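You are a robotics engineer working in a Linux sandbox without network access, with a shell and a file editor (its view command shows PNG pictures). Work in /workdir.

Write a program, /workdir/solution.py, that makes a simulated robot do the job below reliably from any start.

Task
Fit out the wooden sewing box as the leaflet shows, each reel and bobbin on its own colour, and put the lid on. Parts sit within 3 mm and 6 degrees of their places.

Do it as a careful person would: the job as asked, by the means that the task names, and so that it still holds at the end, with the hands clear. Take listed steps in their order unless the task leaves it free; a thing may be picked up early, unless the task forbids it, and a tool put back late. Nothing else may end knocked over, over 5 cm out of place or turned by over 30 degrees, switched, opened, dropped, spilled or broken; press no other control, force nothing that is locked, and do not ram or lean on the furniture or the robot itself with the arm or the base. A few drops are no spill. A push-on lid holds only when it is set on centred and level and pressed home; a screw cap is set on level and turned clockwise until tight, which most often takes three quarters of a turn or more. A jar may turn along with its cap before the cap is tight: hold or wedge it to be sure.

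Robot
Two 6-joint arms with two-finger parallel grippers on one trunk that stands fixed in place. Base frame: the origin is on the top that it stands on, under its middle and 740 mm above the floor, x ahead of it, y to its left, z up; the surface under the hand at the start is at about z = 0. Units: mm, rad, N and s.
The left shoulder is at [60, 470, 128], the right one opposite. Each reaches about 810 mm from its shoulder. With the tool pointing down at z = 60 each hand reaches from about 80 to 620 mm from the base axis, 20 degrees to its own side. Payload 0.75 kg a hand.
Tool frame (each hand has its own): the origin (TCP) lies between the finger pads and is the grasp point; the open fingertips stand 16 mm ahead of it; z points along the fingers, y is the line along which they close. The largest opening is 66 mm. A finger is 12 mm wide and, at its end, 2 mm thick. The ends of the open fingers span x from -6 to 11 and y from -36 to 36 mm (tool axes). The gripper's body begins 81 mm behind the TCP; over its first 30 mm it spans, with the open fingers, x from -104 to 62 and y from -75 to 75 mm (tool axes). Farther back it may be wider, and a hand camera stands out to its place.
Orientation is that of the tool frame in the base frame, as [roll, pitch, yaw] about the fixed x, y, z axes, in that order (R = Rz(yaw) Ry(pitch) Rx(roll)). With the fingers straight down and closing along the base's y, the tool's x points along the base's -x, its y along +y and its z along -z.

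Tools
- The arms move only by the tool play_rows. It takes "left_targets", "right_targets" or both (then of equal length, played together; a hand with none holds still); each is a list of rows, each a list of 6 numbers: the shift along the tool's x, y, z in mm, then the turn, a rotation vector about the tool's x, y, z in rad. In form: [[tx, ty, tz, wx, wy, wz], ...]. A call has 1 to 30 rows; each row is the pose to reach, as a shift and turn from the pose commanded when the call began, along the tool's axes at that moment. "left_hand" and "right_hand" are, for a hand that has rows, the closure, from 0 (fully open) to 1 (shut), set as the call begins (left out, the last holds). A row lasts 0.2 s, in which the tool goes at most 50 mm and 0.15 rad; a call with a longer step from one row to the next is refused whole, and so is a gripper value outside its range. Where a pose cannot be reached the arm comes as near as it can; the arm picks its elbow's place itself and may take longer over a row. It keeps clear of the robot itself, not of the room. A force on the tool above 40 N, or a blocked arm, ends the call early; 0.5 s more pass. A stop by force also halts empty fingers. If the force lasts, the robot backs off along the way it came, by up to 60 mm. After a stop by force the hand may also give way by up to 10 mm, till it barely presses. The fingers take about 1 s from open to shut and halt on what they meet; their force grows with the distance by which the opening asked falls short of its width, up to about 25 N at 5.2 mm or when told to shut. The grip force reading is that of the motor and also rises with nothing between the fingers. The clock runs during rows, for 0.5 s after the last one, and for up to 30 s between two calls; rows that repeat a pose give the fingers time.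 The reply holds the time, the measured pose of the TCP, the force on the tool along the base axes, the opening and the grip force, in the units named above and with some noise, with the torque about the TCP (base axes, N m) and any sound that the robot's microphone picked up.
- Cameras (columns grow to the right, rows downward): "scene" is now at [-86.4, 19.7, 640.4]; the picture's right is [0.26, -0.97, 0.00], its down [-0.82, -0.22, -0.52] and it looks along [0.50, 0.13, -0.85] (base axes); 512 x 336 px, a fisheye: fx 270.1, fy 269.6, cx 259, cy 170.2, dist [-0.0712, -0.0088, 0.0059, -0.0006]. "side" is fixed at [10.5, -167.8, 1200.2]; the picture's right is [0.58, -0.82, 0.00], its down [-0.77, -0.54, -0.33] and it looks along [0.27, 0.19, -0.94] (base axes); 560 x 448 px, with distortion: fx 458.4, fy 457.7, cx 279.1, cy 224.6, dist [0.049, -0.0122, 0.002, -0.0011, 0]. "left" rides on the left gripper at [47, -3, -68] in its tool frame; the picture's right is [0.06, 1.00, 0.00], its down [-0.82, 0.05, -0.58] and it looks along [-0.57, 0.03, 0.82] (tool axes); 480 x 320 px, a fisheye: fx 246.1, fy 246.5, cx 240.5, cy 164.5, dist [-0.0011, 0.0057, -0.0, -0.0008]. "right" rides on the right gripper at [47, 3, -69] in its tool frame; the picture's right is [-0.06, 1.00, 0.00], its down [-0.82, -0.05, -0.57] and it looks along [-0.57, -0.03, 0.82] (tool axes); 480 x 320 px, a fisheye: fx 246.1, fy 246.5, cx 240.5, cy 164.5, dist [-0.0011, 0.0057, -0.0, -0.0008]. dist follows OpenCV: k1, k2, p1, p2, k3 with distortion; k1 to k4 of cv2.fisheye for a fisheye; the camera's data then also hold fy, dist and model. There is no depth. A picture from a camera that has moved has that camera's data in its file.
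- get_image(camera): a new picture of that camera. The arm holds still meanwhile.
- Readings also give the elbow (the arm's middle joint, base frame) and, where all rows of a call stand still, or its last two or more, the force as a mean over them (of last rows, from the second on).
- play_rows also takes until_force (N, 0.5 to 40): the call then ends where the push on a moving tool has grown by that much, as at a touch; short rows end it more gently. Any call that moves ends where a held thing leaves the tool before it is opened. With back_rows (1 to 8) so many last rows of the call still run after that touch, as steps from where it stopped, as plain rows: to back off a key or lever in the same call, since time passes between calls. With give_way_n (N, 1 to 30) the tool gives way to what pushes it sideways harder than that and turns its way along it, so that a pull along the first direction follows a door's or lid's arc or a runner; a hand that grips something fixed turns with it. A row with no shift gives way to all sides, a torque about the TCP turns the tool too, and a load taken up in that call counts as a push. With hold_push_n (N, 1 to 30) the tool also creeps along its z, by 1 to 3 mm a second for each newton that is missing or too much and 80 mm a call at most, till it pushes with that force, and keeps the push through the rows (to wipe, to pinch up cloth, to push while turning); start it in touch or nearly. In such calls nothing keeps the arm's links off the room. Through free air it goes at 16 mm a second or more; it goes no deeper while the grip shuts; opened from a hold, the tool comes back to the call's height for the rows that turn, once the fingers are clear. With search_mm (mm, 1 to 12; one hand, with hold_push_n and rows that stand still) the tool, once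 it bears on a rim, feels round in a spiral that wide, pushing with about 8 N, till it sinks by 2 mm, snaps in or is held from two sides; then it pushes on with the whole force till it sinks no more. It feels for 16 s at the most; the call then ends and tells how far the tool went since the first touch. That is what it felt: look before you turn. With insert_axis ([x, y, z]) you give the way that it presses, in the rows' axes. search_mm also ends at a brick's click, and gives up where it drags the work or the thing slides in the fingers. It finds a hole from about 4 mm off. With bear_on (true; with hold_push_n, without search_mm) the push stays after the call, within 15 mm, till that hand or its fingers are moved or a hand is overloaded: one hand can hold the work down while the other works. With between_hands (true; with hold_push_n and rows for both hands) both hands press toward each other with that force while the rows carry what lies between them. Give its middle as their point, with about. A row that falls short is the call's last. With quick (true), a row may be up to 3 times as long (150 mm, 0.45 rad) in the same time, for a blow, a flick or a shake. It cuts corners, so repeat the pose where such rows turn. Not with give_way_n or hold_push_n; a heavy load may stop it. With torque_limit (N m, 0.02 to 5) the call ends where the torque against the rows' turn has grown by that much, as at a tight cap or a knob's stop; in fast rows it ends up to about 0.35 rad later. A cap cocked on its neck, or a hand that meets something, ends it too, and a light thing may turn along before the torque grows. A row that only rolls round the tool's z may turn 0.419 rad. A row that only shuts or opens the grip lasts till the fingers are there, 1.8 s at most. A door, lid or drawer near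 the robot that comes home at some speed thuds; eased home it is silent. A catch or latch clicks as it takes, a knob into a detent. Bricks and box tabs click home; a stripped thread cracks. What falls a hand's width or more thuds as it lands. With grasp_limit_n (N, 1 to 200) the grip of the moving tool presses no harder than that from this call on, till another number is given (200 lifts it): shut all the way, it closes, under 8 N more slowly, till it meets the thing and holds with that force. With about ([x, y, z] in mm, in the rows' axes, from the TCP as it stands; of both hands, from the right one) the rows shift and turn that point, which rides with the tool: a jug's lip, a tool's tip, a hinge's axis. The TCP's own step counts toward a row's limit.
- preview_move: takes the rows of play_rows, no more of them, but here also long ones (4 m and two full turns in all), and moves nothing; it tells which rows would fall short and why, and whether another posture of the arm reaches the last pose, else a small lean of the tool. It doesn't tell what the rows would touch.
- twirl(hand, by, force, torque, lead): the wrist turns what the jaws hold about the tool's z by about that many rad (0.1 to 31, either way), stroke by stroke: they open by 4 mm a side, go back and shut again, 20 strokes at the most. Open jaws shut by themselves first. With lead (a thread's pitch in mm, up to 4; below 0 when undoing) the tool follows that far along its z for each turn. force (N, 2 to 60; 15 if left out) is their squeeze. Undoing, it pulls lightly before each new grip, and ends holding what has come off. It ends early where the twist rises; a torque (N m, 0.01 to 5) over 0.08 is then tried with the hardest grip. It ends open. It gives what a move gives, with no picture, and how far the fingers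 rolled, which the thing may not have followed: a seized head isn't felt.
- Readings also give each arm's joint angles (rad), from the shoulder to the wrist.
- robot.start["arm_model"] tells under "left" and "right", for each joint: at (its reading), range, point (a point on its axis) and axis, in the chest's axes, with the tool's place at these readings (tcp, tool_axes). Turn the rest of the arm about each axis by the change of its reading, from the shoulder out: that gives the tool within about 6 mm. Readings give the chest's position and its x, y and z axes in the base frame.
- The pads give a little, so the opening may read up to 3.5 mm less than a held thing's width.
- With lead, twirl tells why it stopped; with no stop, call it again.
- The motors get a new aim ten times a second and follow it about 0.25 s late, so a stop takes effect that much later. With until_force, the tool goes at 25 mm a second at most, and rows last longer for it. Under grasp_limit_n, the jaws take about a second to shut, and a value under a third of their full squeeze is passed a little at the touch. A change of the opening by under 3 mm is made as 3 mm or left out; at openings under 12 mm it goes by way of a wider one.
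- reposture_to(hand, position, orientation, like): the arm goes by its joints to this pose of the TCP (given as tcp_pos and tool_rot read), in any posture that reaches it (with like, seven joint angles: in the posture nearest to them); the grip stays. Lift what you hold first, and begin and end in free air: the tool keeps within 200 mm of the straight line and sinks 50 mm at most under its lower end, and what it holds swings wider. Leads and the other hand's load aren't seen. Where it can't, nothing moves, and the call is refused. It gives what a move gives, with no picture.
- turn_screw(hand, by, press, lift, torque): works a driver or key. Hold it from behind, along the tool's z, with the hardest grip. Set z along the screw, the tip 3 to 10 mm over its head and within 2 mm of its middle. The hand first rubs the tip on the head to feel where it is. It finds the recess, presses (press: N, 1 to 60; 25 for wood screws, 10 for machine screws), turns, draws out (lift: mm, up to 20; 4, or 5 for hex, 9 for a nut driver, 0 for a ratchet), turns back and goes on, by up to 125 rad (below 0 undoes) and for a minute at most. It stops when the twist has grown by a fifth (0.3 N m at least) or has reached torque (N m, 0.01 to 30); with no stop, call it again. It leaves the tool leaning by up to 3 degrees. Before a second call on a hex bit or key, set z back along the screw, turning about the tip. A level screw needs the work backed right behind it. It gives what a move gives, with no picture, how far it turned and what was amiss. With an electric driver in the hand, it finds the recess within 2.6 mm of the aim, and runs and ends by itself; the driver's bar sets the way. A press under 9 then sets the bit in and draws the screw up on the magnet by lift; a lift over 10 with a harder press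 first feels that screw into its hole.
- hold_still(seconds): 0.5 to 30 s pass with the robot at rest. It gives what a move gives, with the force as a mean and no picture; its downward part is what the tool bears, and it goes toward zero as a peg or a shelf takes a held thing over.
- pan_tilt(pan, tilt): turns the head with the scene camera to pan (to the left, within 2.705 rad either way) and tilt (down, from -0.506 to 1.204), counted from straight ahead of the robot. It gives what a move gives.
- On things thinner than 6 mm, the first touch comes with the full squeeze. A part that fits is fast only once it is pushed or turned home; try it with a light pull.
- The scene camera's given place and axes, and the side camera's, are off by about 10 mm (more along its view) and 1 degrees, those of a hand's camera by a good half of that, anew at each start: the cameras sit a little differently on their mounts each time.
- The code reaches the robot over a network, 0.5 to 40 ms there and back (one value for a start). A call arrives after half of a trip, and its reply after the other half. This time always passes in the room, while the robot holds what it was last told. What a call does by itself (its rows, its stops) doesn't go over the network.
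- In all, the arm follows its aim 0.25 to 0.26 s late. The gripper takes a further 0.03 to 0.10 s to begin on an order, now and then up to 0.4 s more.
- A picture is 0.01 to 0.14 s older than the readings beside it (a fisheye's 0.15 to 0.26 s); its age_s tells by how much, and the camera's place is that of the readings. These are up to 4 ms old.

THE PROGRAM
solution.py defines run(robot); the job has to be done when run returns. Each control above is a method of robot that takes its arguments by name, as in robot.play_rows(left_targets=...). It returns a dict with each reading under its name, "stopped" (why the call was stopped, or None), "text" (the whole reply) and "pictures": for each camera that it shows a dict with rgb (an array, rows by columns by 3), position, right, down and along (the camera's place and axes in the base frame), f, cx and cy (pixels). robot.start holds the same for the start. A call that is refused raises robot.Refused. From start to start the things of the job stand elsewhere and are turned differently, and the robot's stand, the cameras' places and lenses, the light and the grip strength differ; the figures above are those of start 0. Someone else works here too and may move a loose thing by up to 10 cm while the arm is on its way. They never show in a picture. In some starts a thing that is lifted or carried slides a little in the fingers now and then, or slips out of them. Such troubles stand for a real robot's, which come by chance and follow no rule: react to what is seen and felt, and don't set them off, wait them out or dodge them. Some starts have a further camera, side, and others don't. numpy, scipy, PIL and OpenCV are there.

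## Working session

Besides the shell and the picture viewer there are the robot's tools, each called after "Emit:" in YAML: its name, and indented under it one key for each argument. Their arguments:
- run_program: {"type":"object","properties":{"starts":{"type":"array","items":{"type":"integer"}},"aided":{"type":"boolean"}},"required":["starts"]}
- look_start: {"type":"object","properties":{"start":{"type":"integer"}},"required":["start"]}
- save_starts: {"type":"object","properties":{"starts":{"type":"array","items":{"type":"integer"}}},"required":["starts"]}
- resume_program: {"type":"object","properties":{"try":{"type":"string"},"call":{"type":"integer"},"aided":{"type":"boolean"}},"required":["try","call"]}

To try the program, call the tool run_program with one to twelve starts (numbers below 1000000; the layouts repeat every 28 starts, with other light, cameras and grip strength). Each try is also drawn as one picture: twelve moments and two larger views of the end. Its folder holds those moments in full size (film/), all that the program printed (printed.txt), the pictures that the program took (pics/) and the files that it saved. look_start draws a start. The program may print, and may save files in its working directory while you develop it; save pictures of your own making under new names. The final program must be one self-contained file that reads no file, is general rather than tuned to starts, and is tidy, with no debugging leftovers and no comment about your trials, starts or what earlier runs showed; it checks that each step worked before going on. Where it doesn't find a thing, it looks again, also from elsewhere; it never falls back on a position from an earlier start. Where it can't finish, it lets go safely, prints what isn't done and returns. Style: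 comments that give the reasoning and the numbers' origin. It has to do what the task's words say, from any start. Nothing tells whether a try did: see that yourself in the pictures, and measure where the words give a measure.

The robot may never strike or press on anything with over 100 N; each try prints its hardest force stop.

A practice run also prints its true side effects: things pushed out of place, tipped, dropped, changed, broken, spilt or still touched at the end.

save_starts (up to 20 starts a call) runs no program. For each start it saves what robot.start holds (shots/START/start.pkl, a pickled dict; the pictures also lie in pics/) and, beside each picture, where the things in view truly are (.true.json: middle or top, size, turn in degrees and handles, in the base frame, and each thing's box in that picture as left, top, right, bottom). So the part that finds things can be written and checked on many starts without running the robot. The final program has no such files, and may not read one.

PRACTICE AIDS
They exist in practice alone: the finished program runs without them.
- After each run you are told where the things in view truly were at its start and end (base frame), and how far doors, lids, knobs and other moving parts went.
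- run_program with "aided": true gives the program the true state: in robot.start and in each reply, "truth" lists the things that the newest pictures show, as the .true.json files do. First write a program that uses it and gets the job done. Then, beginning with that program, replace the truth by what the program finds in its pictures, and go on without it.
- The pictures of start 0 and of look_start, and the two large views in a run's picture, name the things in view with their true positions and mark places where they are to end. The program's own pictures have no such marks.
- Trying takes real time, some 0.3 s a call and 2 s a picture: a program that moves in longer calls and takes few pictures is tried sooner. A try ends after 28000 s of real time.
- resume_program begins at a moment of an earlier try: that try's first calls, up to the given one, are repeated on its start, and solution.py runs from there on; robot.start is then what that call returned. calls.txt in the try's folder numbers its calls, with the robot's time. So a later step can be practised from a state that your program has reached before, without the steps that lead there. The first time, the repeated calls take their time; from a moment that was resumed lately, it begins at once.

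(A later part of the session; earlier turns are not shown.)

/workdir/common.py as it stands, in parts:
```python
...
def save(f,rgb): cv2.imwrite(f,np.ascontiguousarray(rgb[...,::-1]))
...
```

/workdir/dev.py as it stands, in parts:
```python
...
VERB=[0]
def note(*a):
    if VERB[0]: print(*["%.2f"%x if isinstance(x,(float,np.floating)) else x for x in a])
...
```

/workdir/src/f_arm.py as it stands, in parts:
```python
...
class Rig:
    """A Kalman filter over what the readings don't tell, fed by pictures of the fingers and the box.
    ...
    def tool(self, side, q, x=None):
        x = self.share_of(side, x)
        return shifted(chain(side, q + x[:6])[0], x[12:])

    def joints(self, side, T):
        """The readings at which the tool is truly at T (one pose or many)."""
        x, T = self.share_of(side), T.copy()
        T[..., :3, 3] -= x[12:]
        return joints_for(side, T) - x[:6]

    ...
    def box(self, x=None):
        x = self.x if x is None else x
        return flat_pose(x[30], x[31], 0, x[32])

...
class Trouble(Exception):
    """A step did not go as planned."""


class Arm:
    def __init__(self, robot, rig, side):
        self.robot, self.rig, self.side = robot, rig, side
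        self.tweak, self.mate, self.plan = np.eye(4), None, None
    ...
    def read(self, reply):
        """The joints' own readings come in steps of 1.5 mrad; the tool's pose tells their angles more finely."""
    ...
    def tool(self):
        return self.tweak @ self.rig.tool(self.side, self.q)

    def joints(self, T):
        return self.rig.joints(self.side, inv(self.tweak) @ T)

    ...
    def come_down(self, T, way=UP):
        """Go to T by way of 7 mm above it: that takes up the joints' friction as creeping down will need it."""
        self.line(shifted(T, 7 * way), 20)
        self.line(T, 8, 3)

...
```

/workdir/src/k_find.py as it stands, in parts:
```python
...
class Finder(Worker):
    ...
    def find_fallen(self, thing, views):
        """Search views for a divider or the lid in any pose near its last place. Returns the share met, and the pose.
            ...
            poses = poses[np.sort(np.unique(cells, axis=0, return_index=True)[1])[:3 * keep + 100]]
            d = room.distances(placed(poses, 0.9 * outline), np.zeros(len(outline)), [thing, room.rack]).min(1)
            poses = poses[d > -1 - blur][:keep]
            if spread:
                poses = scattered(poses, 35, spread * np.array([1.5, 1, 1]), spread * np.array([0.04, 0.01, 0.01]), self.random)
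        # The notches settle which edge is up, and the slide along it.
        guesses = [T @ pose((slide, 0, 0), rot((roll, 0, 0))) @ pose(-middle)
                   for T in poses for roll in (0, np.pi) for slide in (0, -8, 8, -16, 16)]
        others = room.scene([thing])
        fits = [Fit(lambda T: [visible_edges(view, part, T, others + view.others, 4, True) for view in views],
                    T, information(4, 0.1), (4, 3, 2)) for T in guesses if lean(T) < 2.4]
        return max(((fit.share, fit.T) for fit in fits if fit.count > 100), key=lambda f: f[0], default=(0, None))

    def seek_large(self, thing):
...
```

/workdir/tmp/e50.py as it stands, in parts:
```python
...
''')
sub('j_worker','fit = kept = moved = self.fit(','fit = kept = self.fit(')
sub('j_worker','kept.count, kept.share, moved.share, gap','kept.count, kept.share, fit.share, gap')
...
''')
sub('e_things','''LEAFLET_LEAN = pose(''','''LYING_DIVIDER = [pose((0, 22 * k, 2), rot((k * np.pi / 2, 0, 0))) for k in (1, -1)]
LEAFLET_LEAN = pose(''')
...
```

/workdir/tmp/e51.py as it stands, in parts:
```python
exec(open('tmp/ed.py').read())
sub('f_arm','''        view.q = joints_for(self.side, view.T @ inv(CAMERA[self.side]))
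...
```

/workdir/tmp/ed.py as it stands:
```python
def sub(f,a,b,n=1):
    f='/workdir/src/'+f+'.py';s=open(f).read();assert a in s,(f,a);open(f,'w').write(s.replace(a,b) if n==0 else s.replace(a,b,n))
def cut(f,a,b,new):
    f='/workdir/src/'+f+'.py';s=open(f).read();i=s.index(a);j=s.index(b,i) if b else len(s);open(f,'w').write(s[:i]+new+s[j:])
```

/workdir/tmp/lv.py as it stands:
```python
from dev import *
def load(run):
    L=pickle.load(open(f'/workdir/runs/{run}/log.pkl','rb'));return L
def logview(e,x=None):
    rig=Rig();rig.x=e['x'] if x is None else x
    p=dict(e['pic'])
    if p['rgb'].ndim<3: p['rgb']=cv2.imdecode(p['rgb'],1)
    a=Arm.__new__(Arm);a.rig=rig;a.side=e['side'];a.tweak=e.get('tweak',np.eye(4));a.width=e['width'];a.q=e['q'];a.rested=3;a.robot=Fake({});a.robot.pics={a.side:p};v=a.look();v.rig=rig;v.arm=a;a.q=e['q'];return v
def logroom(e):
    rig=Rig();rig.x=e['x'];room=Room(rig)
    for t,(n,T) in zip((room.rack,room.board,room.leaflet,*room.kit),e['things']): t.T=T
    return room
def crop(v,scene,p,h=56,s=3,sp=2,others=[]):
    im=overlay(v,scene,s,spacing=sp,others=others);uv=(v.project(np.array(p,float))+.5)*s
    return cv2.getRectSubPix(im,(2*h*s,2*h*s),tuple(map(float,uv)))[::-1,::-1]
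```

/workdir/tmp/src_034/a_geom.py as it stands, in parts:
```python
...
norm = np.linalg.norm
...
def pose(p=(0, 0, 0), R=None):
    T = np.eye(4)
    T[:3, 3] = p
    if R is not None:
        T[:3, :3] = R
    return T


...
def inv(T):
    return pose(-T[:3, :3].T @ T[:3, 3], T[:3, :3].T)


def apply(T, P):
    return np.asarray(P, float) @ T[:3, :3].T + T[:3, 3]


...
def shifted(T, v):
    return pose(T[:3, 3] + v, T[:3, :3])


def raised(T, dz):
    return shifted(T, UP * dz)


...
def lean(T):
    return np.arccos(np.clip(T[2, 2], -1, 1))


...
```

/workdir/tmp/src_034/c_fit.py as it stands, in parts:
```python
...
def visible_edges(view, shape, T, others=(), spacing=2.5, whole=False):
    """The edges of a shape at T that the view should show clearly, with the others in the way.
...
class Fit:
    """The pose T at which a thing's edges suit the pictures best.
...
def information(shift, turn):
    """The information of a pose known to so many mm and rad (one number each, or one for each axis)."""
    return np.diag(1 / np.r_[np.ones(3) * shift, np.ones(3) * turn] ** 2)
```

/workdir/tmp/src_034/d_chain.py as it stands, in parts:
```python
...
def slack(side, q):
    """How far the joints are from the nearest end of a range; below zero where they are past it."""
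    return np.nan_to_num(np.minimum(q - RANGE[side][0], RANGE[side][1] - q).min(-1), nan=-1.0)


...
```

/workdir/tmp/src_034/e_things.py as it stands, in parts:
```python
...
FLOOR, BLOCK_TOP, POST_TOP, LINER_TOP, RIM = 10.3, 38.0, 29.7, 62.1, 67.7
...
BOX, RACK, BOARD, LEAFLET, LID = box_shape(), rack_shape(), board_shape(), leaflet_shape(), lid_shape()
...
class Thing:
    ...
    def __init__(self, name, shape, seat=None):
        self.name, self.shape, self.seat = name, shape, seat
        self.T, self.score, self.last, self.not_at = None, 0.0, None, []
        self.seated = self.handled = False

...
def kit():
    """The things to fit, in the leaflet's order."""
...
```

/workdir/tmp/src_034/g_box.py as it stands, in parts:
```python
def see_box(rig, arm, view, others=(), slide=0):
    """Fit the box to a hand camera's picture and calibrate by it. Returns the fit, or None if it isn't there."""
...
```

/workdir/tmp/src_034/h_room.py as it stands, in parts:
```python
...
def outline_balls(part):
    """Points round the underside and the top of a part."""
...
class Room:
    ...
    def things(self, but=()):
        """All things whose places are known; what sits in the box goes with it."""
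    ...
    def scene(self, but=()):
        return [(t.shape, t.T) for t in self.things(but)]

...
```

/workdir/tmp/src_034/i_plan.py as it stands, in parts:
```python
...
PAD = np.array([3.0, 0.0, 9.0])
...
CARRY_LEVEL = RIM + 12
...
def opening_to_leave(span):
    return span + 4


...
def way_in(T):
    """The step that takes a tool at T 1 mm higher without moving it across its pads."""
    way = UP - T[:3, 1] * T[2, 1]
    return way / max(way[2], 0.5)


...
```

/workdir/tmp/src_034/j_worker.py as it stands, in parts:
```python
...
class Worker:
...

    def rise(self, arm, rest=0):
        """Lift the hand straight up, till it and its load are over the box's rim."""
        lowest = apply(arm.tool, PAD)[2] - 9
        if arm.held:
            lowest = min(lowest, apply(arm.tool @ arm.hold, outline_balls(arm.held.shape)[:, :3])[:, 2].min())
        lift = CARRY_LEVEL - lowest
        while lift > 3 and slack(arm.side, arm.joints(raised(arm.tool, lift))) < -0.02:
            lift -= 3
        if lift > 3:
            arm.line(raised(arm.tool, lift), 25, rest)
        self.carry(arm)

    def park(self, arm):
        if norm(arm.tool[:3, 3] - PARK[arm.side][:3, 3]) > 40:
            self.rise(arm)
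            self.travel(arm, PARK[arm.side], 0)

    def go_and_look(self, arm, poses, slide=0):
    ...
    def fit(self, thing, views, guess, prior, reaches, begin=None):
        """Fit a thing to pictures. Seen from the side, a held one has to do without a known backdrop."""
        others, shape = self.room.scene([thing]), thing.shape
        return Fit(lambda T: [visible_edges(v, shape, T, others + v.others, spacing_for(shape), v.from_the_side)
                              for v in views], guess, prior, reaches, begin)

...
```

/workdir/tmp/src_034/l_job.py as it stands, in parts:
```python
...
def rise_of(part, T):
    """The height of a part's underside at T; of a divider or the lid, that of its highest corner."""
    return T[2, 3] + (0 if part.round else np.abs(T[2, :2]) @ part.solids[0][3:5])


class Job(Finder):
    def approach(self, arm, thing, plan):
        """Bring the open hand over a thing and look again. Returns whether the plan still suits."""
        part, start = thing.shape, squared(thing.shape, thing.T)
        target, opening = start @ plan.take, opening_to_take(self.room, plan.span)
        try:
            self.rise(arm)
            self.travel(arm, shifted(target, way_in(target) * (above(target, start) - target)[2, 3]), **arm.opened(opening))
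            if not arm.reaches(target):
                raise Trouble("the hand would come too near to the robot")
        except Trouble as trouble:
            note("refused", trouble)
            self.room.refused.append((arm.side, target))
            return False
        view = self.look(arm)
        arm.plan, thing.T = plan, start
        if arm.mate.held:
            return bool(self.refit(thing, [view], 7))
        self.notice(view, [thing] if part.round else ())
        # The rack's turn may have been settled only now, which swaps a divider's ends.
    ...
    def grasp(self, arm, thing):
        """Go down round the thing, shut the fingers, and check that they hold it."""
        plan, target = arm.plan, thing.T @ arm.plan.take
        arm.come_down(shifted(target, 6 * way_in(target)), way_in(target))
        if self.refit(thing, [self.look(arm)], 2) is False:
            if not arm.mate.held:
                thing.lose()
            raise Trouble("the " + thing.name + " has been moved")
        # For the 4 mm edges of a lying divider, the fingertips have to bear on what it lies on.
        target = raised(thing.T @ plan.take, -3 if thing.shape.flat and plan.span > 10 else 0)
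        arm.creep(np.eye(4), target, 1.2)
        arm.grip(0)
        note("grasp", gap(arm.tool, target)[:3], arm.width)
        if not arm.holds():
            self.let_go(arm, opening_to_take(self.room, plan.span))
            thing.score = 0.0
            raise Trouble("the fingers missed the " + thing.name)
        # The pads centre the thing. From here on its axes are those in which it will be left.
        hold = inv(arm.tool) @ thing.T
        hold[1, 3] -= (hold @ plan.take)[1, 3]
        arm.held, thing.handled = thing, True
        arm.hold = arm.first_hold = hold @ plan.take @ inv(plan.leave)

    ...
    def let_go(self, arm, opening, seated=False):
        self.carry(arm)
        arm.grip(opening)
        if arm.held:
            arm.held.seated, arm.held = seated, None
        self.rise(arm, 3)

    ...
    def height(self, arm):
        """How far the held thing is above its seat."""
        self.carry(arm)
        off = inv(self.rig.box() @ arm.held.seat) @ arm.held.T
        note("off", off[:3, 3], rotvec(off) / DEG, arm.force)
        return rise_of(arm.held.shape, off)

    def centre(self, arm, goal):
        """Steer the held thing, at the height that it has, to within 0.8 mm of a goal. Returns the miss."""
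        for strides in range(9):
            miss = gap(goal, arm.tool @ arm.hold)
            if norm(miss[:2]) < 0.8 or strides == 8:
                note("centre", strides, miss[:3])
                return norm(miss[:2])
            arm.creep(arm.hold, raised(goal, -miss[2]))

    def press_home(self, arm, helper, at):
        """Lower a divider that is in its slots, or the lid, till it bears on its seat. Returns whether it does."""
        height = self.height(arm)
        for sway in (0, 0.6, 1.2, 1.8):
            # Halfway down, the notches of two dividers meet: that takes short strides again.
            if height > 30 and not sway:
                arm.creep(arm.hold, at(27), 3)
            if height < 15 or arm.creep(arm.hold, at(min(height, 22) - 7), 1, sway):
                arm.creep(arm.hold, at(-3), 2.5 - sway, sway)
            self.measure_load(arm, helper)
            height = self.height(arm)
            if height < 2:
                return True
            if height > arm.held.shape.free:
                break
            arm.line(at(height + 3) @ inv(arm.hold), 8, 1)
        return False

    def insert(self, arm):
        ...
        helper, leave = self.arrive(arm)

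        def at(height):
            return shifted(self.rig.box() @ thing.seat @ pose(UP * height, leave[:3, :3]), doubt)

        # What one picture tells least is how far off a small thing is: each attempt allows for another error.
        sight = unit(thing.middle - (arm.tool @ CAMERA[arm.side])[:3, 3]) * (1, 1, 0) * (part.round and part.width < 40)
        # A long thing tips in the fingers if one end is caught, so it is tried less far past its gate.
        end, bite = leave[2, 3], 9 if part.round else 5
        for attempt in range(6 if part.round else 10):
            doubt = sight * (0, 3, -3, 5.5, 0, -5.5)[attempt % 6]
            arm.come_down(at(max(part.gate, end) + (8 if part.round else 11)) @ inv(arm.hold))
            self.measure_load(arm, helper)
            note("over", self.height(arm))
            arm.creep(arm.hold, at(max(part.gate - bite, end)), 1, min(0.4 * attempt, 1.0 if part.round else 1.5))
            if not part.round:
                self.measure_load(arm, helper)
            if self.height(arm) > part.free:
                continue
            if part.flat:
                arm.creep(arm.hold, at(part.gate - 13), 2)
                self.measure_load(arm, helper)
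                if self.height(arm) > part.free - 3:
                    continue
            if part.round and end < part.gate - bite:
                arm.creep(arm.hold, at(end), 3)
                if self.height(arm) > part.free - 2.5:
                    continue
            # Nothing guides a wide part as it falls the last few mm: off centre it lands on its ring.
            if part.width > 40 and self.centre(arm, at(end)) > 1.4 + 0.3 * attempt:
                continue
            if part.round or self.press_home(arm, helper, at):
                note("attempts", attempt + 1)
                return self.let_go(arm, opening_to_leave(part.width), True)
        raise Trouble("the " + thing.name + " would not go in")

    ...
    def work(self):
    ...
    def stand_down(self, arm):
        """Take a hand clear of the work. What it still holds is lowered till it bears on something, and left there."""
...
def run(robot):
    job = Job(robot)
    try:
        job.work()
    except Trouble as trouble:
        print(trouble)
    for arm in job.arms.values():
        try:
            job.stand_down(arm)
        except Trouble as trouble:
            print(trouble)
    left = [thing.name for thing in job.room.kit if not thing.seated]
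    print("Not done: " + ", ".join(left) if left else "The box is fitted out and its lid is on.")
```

```bash
cd /workdir; cat > tmp/e1.py <<'E'
exec(open('tmp/ed.py').read())
cut('j_worker','    def rise(self, arm, rest=0):','        while lift > 3','''    def rise(self, arm, rest=0):
        """Lift the hand straight up, till it and its load are over the box's rim and over the lid's knob."""
        pad, lid = apply(arm.tool, PAD), self.room.kit[-1]
        lowest, level = pad[2] - 9, CARRY_LEVEL
        if arm.held:
            lowest = min(lowest, apply(arm.tool @ arm.hold, outline_balls(arm.held.shape)[:, :3])[:, 2].min())
        elif lid in self.room.things() and norm((lid.middle - pad)[:2]) < 60:
            level = max(level, lid.T[2, 3] + LID.height + 12)
        lift = level - lowest
''')
sub('l_job','''return self.let_go(arm, opening_to_leave(part.width), True)''','''return self.let_go(arm, opening_to_leave(part.width) + 10 * (part is LID), True)''')
sub('l_job','''            if height < 2:
                return True''','''            # On its seat, the lid's highest corner measures up to 2.3 mm high; caught on the rim, 6 mm.
            if height < (3 if arm.held.shape is LID else 2):
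                return True''')
sub('l_job','''    def centre(self, arm, goal):''','''    def downhill(self, arm):
        """If a divider or the lid has tipped with one end on the box's rim: the way from that end to the other."""
        part, seat = arm.held.shape, self.rig.box() @ arm.held.seat
        off = inv(seat) @ arm.held.T
        ends = off[2, :2] * part.solids[0][3:5]
        return seat[:3, :2] @ (-np.sign(ends) * (np.abs(ends) > 1.5) * (seat[2, 3] + rise_of(part, off) > RIM - 2))

    def centre(self, arm, goal):''')
sub('l_job','''        end, bite = leave[2, 3], 9 if part.round else 5
''','''        end, bite, aside = leave[2, 3], 9 if part.round else 5, np.zeros(3)
''')
sub('l_job','''doubt = sight * (0, 3, -3, 5.5, 0, -5.5)[attempt % 6]''','''doubt = sight * (0, 3, -3, 5.5, 0, -5.5)[attempt % 6] + aside''')
sub('l_job','''            if self.height(arm) > part.free:
                continue
''','''            if self.height(arm) > part.free:
                # It has under 1 mm of play, so the next attempt aims 0.5 mm away from an end that was caught.
                aside += 0 if part.round else 0.5 * self.downhill(arm)
                continue
''')
sub('l_job','''        arm.held, thing.handled = thing, True
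''','''        arm.held, thing.handled, thing.taken_at = thing, True, thing.T
''')
sub('e_things','''        self.T, self.score, self.last, self.not_at = None, 0.0, None, []
''','''        self.T, self.last, self.taken_at, self.score, self.not_at = None, None, None, 0.0, []
''')
sub('k_find','''        others = room.scene([thing])
        fits = [Fit(lambda T: [visible_edges(view, part, T, others + view.others, 4, True) for view in views],
                    T, information(4, 0.1), (4, 3, 2)) for T in guesses if lean(T) < 2.4]
        return max(((fit.share, fit.T) for fit in fits if fit.count > 100), key=lambda f: f[0], default=(0, None))
''','''        # What slips at once drops back to where it was taken from.
        guesses += [thing.taken_at @ pose((slide, 0, 0)) for slide in (0, -8, 8)]
        others = room.scene([thing])
        fits = [Fit(lambda T: [visible_edges(view, part, T, others + view.others, 4, True) for view in views],
                    T, information(4, 0.1), (4, 3, 2)) for T in guesses if lean(T) < 2.4]
        note("guesses", [(fit.count, round(fit.share, 2), fit.T[:3, 3]) for fit in fits[-3:]])
        return max(((fit.share, fit.T) for fit in fits if fit.count > 100), key=lambda f: f[0], default=(0, None))
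''')
E
./py tmp/e1.py; cat tmp/ml.py; cat > tmp/t12.py <<'E'
exec(open('tmp/lv.py').read())
VERB[0]=1
L=load('034_start96')['log']
J=Job.__new__(Job);J.random=np.random.default_rng(0)
e=L[39];J.room=logroom(e);J.rig=J.room.rig
for t,s in zip(J.room.kit,e['seated']): t.seated=s
th=J.room.kit[1];th.taken_at=dict(L[38]['things'][4:5])['short divider'];th.T=None;th.last=raised(th.taken_at,15)
print(th.taken_at[:3,3])
views=[]
for i in (39,40,41,42):
    v=logview(L[i]);v.others=[];v.arm.rig=J.rig;see_box(J.rig,v.arm,v,J.room.scene([J.room.box]));views.append(v)
    print([(t['name'],t['centre'],t['yaw']) for t in L[i]['truth'] if 'short' in t['name']])
sh,T=J.find_fallen(th,views);print(sh,T[:3,3])
save('tmp/o.png',np.vstack([np.hstack([crop(v,[(th.shape,T)],T[:3,3]+(0,0,20),80,2,2,J.room.scene([th])) for v in views]) for T in (T,th.taken_at)]))
E
./py tmp/t12.py
```

```text
# replay measure_load with helper: entries i (holder), i+1 (helper)
exec(open('tmp/lv.py').read())
def setup(L,i):
    e,h=L[i],L[i+1]
    job=Job.__new__(Job);job.rig=Rig();job.rig.x=h['x'].copy();job.rig.P*=0.01;job.room=logroom(e);job.room.rig=job.rig
    for t,s in zip(job.room.kit,e['seated']): t.seated=s
    k=[t.name for t in job.room.kit].index(e['held'])
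    if e['held']=='short divider' and e['seated'][1]: k=2
    th=job.room.kit[k];views=[]
    for a in (e,h):
        v=logview(dict(a,tweak=np.eye(4)),job.rig.x);v.arm.rig=job.rig
        v.others=[]
        if a is h: v.others=[arm_figure(e['side'],tool,e['q'],e['width'])]
        v.box_fit=see_box(job.rig,v.arm,v,job.room.scene([job.room.box])+v.others)
        if a is e: tool=v.T@inv(job.rig.mount(e['side']));th.T=tool@e['hold']
        views.append(v)
    for v in views: anchor(job.rig,v.arm,v)
    views[1].from_the_side=True
    tool=views[0].T@inv(job.rig.mount(e['side']))
    return job,th,views,tool,tool@between_pads(e['hold']) if th.shape.flat else tool@e['hold']
if __name__=='__main__':
    L=load('034_start98')['log']
    job,th,views,tool,guess=setup(L,59)
    seat=job.rig.box()@th.seat
    print('guess',(inv(seat)@guess)[:3,3])
    g=job.swung(th,views[1],tool,guess);print('swung',(inv(seat)@g)[:3,3])
    others=job.room.scene([th])+views[1].others
    ed=visible_edges(views[1],th.shape,guess,others,1.5,True);a=np.abs(ed.D[:,0])<0.5;print(len(ed),a.sum(),ed.vague[a].sum())
    ed=Edges(views[1],ed.P[a],ed.D[a],ed.change[a])
    xs=np.arange(-6,6.1,0.75);poses=np.array([shifted(guess,guess[:3,0]*x) for x in xs])
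    print(np.c_[xs,100*ed.suits(guess,70,views[1].project(placed(poses,ed.P))-ed.where(guess)[0])].T)
    print(np.unique(ed.P[:,:2].round(1),axis=0,return_counts=True))
    f=job.fit(th,views,g,in_axes(tool,information((1.5,0.4,1.5),(0.006,0.02,0.006))),(4,3,2));print('fit',(inv(seat)@f.T)[:3,3],f.share)
    v=views[1];im=big(v.rgb,4);dots(im,v.project(apply(guess,ed.P)),4)
    uv=v.project(apply(guess,(0,0,22)))*4
    save('tmp/o.png',cv2.getRectSubPix(im,(900,420),tuple(map(float,uv)))[::-1,::-1])
[ 248.76 -146.37    8.42]
[('short divider', [250.0, -180.0, 30.0], 1.0), ('short divider', [256.0, -148.0, 30.0], 1.0)]
[('short divider', [250.0, -180.0, 30.0], 1.0), ('short divider', [256.0, -148.0, 30.0], 1.0)]
[('short divider', [250.0, -180.0, 30.0], 1.0), ('short divider', [256.0, -148.0, 30.0], 1.0)]
[('short divider', [250.0, -180.0, 30.0], 1.0), ('short divider', [256.0, -148.0, 30.0], 1.0)]
guesses [(424, np.float64(0.92), array([ 253.43, -146.41,    7.85])), (419, np.float64(0.79), array([ 238.86, -146.56,    7.78])), (424, np.float64(0.92), array([ 253.47, -146.41,    7.86]))]
0.9174528301886793 [ 253.43 -146.41    7.85]
```

View /workdir/tmp/o.png

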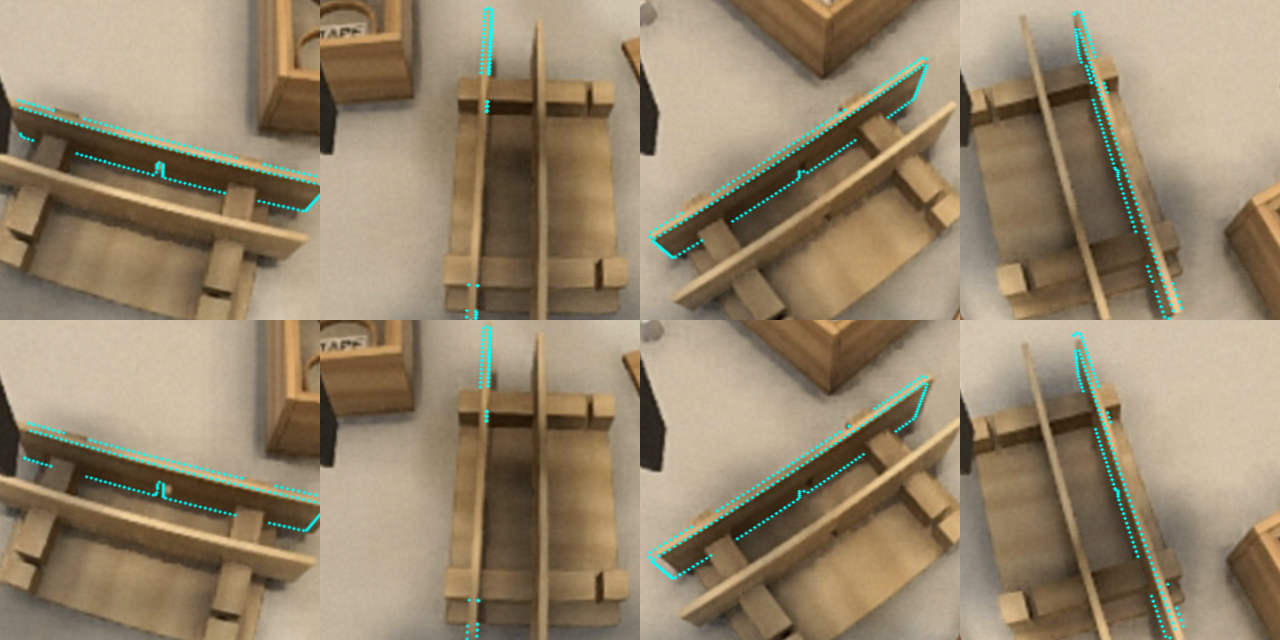

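```bash
cd /workdir; sed -n '/== pincushion/,/== lid/p' runs/034_start99/notes.txt | head -50 | cut -c1-160; grep -B8 -A8 "held back" runs/034_start107/notes.txt | cut -c1-160; grep -c "held back" runs/0[23]*/notes.txt | grep -v ':0'; ls runs/034_start99
```

```text
333 == pincushion left table 13.11 [174.7 556.3   0.7] 0.02
333 refused the hand would come too near to the robot
333 preview refused 13.30
333 preview refused 13.73
333 preview refused 14.06
333 == pincushion left table 14.16 [174.7 556.3   0.7] 0.02
334 refit pincushion 155 0.66 [-1.2 -0.4  0.8]
334 TROUBLE the arm was held back
334 == pincushion left table 13.98 [173.5 556.    1.5] 0.02
335 refit pincushion 153 0.64 [-0.1 -0.1  0.1]
335 TROUBLE the arm was held back
335 == pincushion left table 13.91 [173.4 555.9   1.6] 0.02
336 refit pincushion 158 0.68 [0.3 0.1 0.3]
336 TROUBLE the arm was held back
336 == pincushion left table 13.77 [173.7 556.    1.9] 0.01
337 refit pincushion 158 0.68 [-0.1 -0.2 -0.1]
337 TROUBLE the arm was held back
337 == pincushion left table 13.77 [173.6 555.8   1.8] 0.01
338 refit pincushion 159 0.70 [0.  0.1 0. ]
338 TROUBLE the arm was held back
340 sits long divider 2 325 0.61 0.61 1.32 0.47 0.40
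340 sits short divider 2 235 0.63 0.63 0.11 0.07 0.30
340 sits short divider 2 199 0.71 0.71 0.39 -0.35 0.36
340 sits yellow reel 2 287 0.71 0.54 1.26 0.07 4.40
340 sits green reel 2 283 0.57 0.56 0.21 -0.86 2.30
340 sits blue reel 1 138 0.81 0.80 0.63 -1.39 3.40
341 sits red reel 1 171 0.72 0.59 0.46 3.05 2.13
342 sits red reel 2 304 0.73 0.69 0.77 0.22 0.85
342 sits yellow bobbin 2 129 0.45 0.38 0.88 -1.18 3.81
343 sits yellow bobbin 3 193 0.36 0.27 0.75 -1.36 3.70
344 sits yellow bobbin 4 265 0.40 0.34 0.57 -1.40 3.47
344 sits green bobbin 2 123 0.85 0.85 0.55 -0.63 2.42
344 sits blue bobbin 2 152 0.89 0.87 0.62 -0.33 1.67
344 sits red bobbin 2 134 0.72 0.65 0.23 -0.65 2.04
344 sits tape measure 2 362 0.82 0.81 0.81 0.91 0.59
344 sits needle case 2 107 0.80 0.82 0.29 0.62 1.38
344 sits thimble 2 173 0.80 0.79 0.70 -0.12 1.61
344 == pincushion left table 13.73 [173.6 555.9   1.9] 0.01
344 refused the hand would come too near to the robot
344 preview refused 15.06
344 preview refused 15.22
344 == pincushion left table 15.27 [173.6 555.9   1.9] 0.01
345 refit pincushion 196 0.71 [ 0.1 -0.  -0.3]
346 refit pincushion 209 0.62 [ 0.3 -0.1 -1. ]
346 grasp [-0.3  0.5 -0.6] 46.20
347 load 156 0.42 0.42 [ 0.6 -0.4 -1.   0.2 -0.1 -0. ] w 46.20
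347 spin 0.23 [0.2]
348 load 155 0.54 0.54 [-0.1  0.1 -0.3  0.1 -0.2 -0. ] w 46.20
349 check pincushion 0.82 0.70
349 == pincushion left seat 5.55 [160.8 255.5   0.6] 0.01
 65 load 144 0.85 0.85 [ 0.2  0.1 -0.4 -0.   0.3  0.1] w 3.10
 65 off [ 1.7  4.7 97.9] [ 3.5  5.7 -1.2] [ 0.1 -3.2  1.7]
 65 over 106.94
 67 load 147 0.78 0.78 [-0.2 -0.1  0.3 -0.  -0.2 -0.1] w 3.10
 67 off [-0.4  2.  80.3] [-0.6  0.7 -0. ] [ 0.8 -4.9 -0.2]
 69 load 155 0.86 0.86 [-0.   0.1 -0.4 -0.1  0.3 -0. ] w 3.10
 69 off [  6.7  12.4 102.8] [ 4.1  6.4 -1.2] [ 1.9 -5.5  1.1]
 69 over 113.04
 69 TROUBLE the arm was held back
 70 load 48 0.67 0.67 [-0.  -0.2  0.1  0.1  0.   0. ] w 3.10
 70 spin inf [11.3]
 71 load 46 0.76 0.76 [-0.  -0.2  0.   0.1 -0.   0. ] w 3.10
 72 helper 0.86
 74 load 171 0.85 0.85 [ 0.4 -0.3  0.5  0.1 -0.8 -0. ] w 3.10
 74 arrive [(1347, (0.88)), (904, (0.87))]
 76 load 178 0.85 0.85 [-0.1 -0.  -0.1 -0.  -0.1 -0. ] w 3.10
 76 off [-0.1 -1.3 63.7] [ 0.1  0.1 -0.1] [-0.2  0.3  1.3]
runs/026_start17/notes.txt:1
runs/027_start34/notes.txt:31
runs/029_start62/notes.txt:1
runs/034_start107/notes.txt:1
runs/034_start99/notes.txt:5
calls.txt
film
film.png
log.pkl
notes.txt
pics
printed.txt
solution.py
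```

```bash
cd /workdir; sed -n '/== short divider/,/held back/p' runs/034_start107/notes.txt | cut -c1-160 | tail -42; cat > tmp/t13.py <<'E'
exec(open('tmp/lv.py').read())
for r,idx in (('034_start107',range(58,78)),('034_start99',range(332,348))):
  L=load(r)['log']
  for i in idx:
    e=L[i];rig=Rig();rig.x=e['x'];T=e['tweak']@rig.tool(e['side'],e['q']);print(i,e['side'],T[:3,3],T[:3,2],'q',e['q'],'aim',e['aim'],e['held'])
E
./py tmp/t13.py; grep -n "reach" runs/034_start107/calls.txt | head; tail -3 runs/034_start107/calls.txt | cut -c1-300
```

```text
205 sits yellow bobbin 3 211 0.33 0.31 0.14 -0.88 2.27
206 sits yellow bobbin 4 275 0.39 0.37 0.20 -1.12 2.27
206 sits green bobbin 2 127 0.82 0.78 0.61 -0.82 2.53
206 sits blue bobbin 2 141 0.65 0.63 0.17 -0.75 0.36
206 sits red bobbin 2 120 0.65 0.59 0.36 -0.55 0.74
206 sits tape measure 2 353 0.75 0.73 0.98 1.28 0.54
206 sits needle case 2 126 0.59 0.56 0.79 -1.44 2.66
206 sits thimble 2 180 0.75 0.63 1.44 3.77 5.11
207 sits thimble 3 256 0.70 0.67 1.35 3.96 6.61
208 sits thimble 4 363 0.70 0.65 1.34 2.25 1.30
208 sits pincushion 2 403 0.68 0.63 2.25 -1.90 2.96
208 == lid right seat 1.47 [ 292.2 -432.7    0. ] 0.00
209 refit lid 450 0.93 [-0.2  0.2  0.5]
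210 refit lid 403 0.92 [-0.2  0.1  0.9]
210 grasp [-0.2  0.4 -0.6] 27.20
211 load 354 0.89 0.89 [-0.2  0.2  0.3 -0.2 -0.1 -0. ] w 27.20
211 spin 0.73 [0.7]
212 load 269 0.72 0.72 [ 0.2  0.2  0.  -0.   0.   0.1] w 27.20
213 helper 0.58
215 load 954 0.82 0.82 [ 0.1 -0.2  0.3 -0.2 -0.2  0.2] w 27.20
215 arrive [(387, (0.59))]
217 load 938 0.80 0.80 [ 0.1  0.1 -0.1  0.   0.  -0. ] w 27.20
217 off [ 2.4 -0.7 12.3] [ 0.1 -0.4  0. ] [0.7 1.7 0.7]
217 over 13.47
219 load 824 0.80 0.80 [-0.6 -0.  -0.1  0.4 -0.8  0. ] w 27.20
219 off [-1.3  0.1  3.5] [-0.   1.2  0. ] [3.1 4.9 8.1]
221 load 955 0.80 0.80 [-0.1 -0.1  0.2  0.  -0.4  0.1] w 27.20
221 off [ 1.4 -1.3 13.6] [-0.6 -0.   0.1] [0.3 0.5 0.7]
221 over 14.55
223 load 822 0.81 0.81 [-0.6 -0.  -0.2  0.4 -0.9  0.2] w 27.20
223 off [-0.9 -0.   3.5] [ 0.   1.2 -0.2] [1.6 2.  9.4]
225 load 936 0.85 0.85 [-0.2 -0.2  0.3 -0.  -0.6  0.2] w 27.20
225 off [ 1.7  0.9 14.3] [-0.3  0.  -0.3] [0.1 1.1 1.2]
225 over 14.81
227 load 782 0.84 0.84 [-0.1  0.3 -0.   0.1 -0.1  0. ] w 27.20
227 off [0.  0.2 1.9] [ 0.2  0.1 -0.2] [-0.9 -3.7 -0.6]
227 off [0.  0.2 1.9] [ 0.2  0.1 -0.2] [-0.9 -3.7 -0.6]
229 load 755 0.76 0.76 [ 0.2  0.5 -0.6 -0.2  0.3 -0.2] w 27.20
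229 off [0.  0.7 1. ] [ 0.3 -0.   0.1] [ 0.4 -3.3  6.6]
229 attempts 3
231 sits lid 1 298 0.68 0.67 1.70 0.75 0.52
233 sits lid 2 497 0.74 0.74 1.21 1.73 0.31
58 right [248.12 -36.01 189.96] [-0.15  0.69 -0.71] q [ 0.92  0.08  1.8   0.79  0.89 -1.22] aim [ 0.92  0.08  1.79  0.79  0.89 -1.23] None
59 left [194.53  94.92 140.6 ] [ 0.17  0.02 -0.99] q [-1.3   0.14  1.68  0.12  1.28  1.83] aim [-1.35  0.14  1.78  0.21  1.14  1.7 ] short divider
60 right [248.13 -35.7  189.77] [-0.15  0.69 -0.71] q [ 0.92  0.08  1.8   0.79  0.89 -1.23] aim [ 0.92  0.08  1.79  0.79  0.89 -1.23] None
61 left [192.09  94.26 125.74] [ 0.24 -0.   -0.97] q [-1.34  0.14  1.75  0.19  1.18  1.72] aim [-1.4   0.13  1.88  0.33  0.99  1.53] short divider
62 right [248.17 -35.68 188.94] [-0.15  0.69 -0.71] q [ 0.92  0.08  1.8   0.79  0.89 -1.22] aim [ 0.92  0.08  1.79  0.79  0.89 -1.23] None
63 left [198.13  96.15 152.63] [ 0.15  0.05 -0.99] q [-1.29  0.15  1.62  0.1   1.35  1.85] aim [-1.35  0.14  1.78  0.21  1.14  1.7 ] short divider
64 right [248.45 -35.69 188.94] [-0.15  0.69 -0.71] q [ 0.92  0.08  1.8   0.79  0.89 -1.22] aim [ 0.92  0.08  1.79  0.79  0.89 -1.23] None
65 left [191.94  95.8  133.31] [ 0.23 -0.02 -0.97] q [-1.34  0.11  1.76  0.19  1.19  1.73] aim [-1.43  0.16  1.88  0.36  0.98  1.48] short divider
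66 right [248.59 -35.38 188.41] [-0.15  0.69 -0.71] q [ 0.92  0.08  1.8   0.79  0.89 -1.23] aim [ 0.92  0.08  1.79  0.79  0.89 -1.23] None
67 left [204.06 103.   157.88] [ 0.13  0.06 -0.99] q [-1.26  0.15  1.62  0.09  1.38  1.89] aim [-1.35  0.15  1.78  0.21  1.14  1.7 ] short divider
68 right [248.56 -35.16 188.18] [-0.15  0.69 -0.71] q [ 0.92  0.08  1.8   0.79  0.89 -1.23] aim [ 0.92  0.08  1.79  0.79  0.89 -1.23] None
69 left [191.9   96.23 143.18] [ 0.24 -0.01 -0.97] q [-1.34  0.11  1.73  0.19  1.22  1.74] aim [-1.34  0.09  1.72  0.19  1.23  1.74] short divider
70 left [245.64  90.57 121.67] [-0.24  0.01 -0.97] q [-1.01  0.34  1.48 -0.26  1.44 -0.97] aim [-1.01  0.33  1.48 -0.26  1.44 -0.97] short divider
71 right [214.49 -39.44 190.4 ] [ 0.02  0.71 -0.71] q [ 1.08 -0.05  1.96  0.6   0.62 -0.8 ] aim [ 1.08 -0.05  1.96  0.61  0.62 -0.81] None
72 left [246.07  90.85 120.41] [-0.24  0.01 -0.97] q [-1.01  0.34  1.48 -0.26  1.44 -0.97] aim [-1.01  0.33  1.48 -0.26  1.44 -0.97] short divider
73 right [214.43 -39.17 190.44] [ 0.02  0.71 -0.71] q [ 1.08 -0.05  1.96  0.6   0.62 -0.8 ] aim [ 1.08 -0.05  1.96  0.61  0.62 -0.81] None
74 left [246.68  90.85 115.85] [-0.26  0.01 -0.97] q [-1.01  0.35  1.48 -0.27  1.44 -0.95] aim [-1.    0.34  1.49 -0.27  1.43 -0.95] short divider
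75 right [213.87 -39.24 189.37] [ 0.02  0.7  -0.71] q [ 1.08 -0.05  1.96  0.6   0.62 -0.8 ] aim [ 1.08 -0.05  1.96  0.61  0.62 -0.81] None
76 left [246.26  92.9   98.22] [-0.26  0.01 -0.97] q [-1.    0.36  1.52 -0.27  1.39 -0.94] aim [-1.    0.35  1.52 -0.27  1.39 -0.94] short divider
77 right [213.35 -39.2  187.11] [ 0.02  0.7  -0.71] q [ 1.08 -0.05  1.97  0.6   0.62 -0.8 ] aim [ 1.08 -0.05  1.96  0.61  0.62 -0.81] None
332 left [294.01  58.15  97.3 ] [ 0.01 -0.02 -1.  ] q [-1.05  0.43  1.4  -0.03  1.27  0.56] aim [-1.05  0.39  1.39 -0.03  1.27  0.56] None
333 left [177.44 555.87 109.57] [-0.53  0.03 -0.85] q [ 0.35 -0.26  2.37  0.19  1.54 -2.78] aim [ 0.34 -0.28  2.37  0.19  1.54 -2.79] None
334 left [176.35 554.3  109.85] [-0.52  0.03 -0.85] q [ 0.34 -0.27  2.37  0.19  1.54 -2.77] aim [ 0.34 -0.29  2.36  0.19  1.55 -2.77] None
335 left [176.84 554.   109.05] [-0.52  0.03 -0.85] q [ 0.34 -0.27  2.37  0.18  1.54 -2.78] aim [ 0.34 -0.29  2.36  0.18  1.54 -2.77] None
336 left [176.52 554.08 108.34] [-0.52  0.02 -0.85] q [ 0.34 -0.27  2.38  0.18  1.54 -2.77] aim [ 0.35 -0.29  2.36  0.19  1.54 -2.77] None
337 left [177.23 554.78 108.83] [-0.52  0.03 -0.85] q [ 0.34 -0.27  2.37  0.18  1.53 -2.77] aim [ 0.35 -0.29  2.36  0.19  1.54 -2.77] None
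338 left [295.08  48.02 194.28] [-0.05  0.01 -1.  ] q [-1.05  0.48  1.   -0.06  1.68 -0.89] aim [-1.05  0.48  0.98 -0.06  1.69 -0.89] None
339 left [353.15  81.32 193.  ] [ 0.02  0.05 -1.  ] q [-0.94  0.49  0.99  0.02  1.68  1.02] aim [-0.94  0.48  0.98  0.03  1.69  1.02] None
340 left [335.29 146.02 164.94] [ 0.12  0.02 -0.99] q [-0.92  0.2   1.53  0.09  1.34 -0.99] aim [-0.91  0.15  1.54  0.09  1.34 -0.99] None
341 left [384.45 197.22 164.26] [-0.01 -0.12 -0.99] q [-0.65  0.19  1.54 -0.12  1.34  1.11] aim [-0.65  0.15  1.54 -0.13  1.34  1.12] None
342 left [356.9   25.99 160.39] [ 0.12 -0.   -0.99] q [-1.02  0.61  0.89  0.08  1.56 -0.94] aim [-1.02  0.61  0.88  0.09  1.57 -0.94] None
343 left [413.47  69.16 159.91] [-0.03 -0.12 -0.99] q [-0.81  0.62  0.88 -0.12  1.57  1.07] aim [-0.81  0.61  0.88 -0.12  1.57  1.07] None
344 left [175.75 554.63 109.36] [-0.39 -0.08 -0.92] q [ 0.48 -0.35  2.4   0.09  1.48 -2.86] aim [ 0.49 -0.37  2.4   0.09  1.48 -2.86] None
345 left [176.05 556.17  37.15] [-0.39 -0.08 -0.92] q [ 0.48 -0.16  2.52  0.1   1.17 -2.89] aim [ 0.48 -0.16  2.53  0.1   1.16 -2.9 ] None
346 left [175.26 555.33 109.38] [-0.39 -0.08 -0.92] q [ 0.48 -0.35  2.4   0.09  1.48 -2.87] aim [ 0.49 -0.37  2.38  0.09  1.49 -2.87] pincushion
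347 left [160.49 260.53 108.19] [-0.1  -0.39 -0.91] q [-0.83 -0.5   2.52 -0.46  0.93  1.3 ] aim [-0.83 -0.52  2.51 -0.46  0.92  1.3 ] pincushion
1283 1286.2 s play_rows
1284 1286.2 s get_image
1285 1291.0 s play_rows
```

```bash
cd /workdir; cat > tmp/e1.py <<'E'
exec(open('tmp/ed.py').read())
sub('l_job','''        arm.come_down(shifted(target, 6 * way_in(target)), way_in(target))
''','''        try:
            arm.come_down(shifted(target, 6 * way_in(target)), way_in(target))
        except Trouble:
            self.room.refused.append((arm.side, target))
            raise
''')
sub('l_job','''            arm.come_down(at(max(part.gate, end)''','''            if slack(arm.side, arm.joints(at(end) @ inv(arm.hold))) < -0.015:
                raise Trouble("the seat is out of reach as the hand holds the " + thing.name)
            arm.come_down(at(max(part.gate, end)''')
sub('f_arm','''    """A step did not go as planned."""
''','''    """A step did not go as planned."""


# A freak picture or pose may upset the arithmetic: that is handled like any other step that fails.
FAULTS = (Trouble, ValueError, cv2.error)
''')
sub('l_job','''            except Trouble as trouble:
                note("TROUBLE", trouble)''','''            except FAULTS as trouble:
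                note("TROUBLE", repr(trouble))''')
sub('l_job','''                    self.rise(arm)
            except Trouble:
''','''                    self.rise(arm)
            except FAULTS:
''')
sub('l_job','''        job.work()
    except Trouble as trouble:''','''        job.work()
    except FAULTS as trouble:''')
sub('l_job','''            job.stand_down(arm)
        except Trouble as trouble:''','''            job.stand_down(arm)
        except FAULTS as trouble:''')
E
./py tmp/e1.py; ./build
```

```text
(no output)
```

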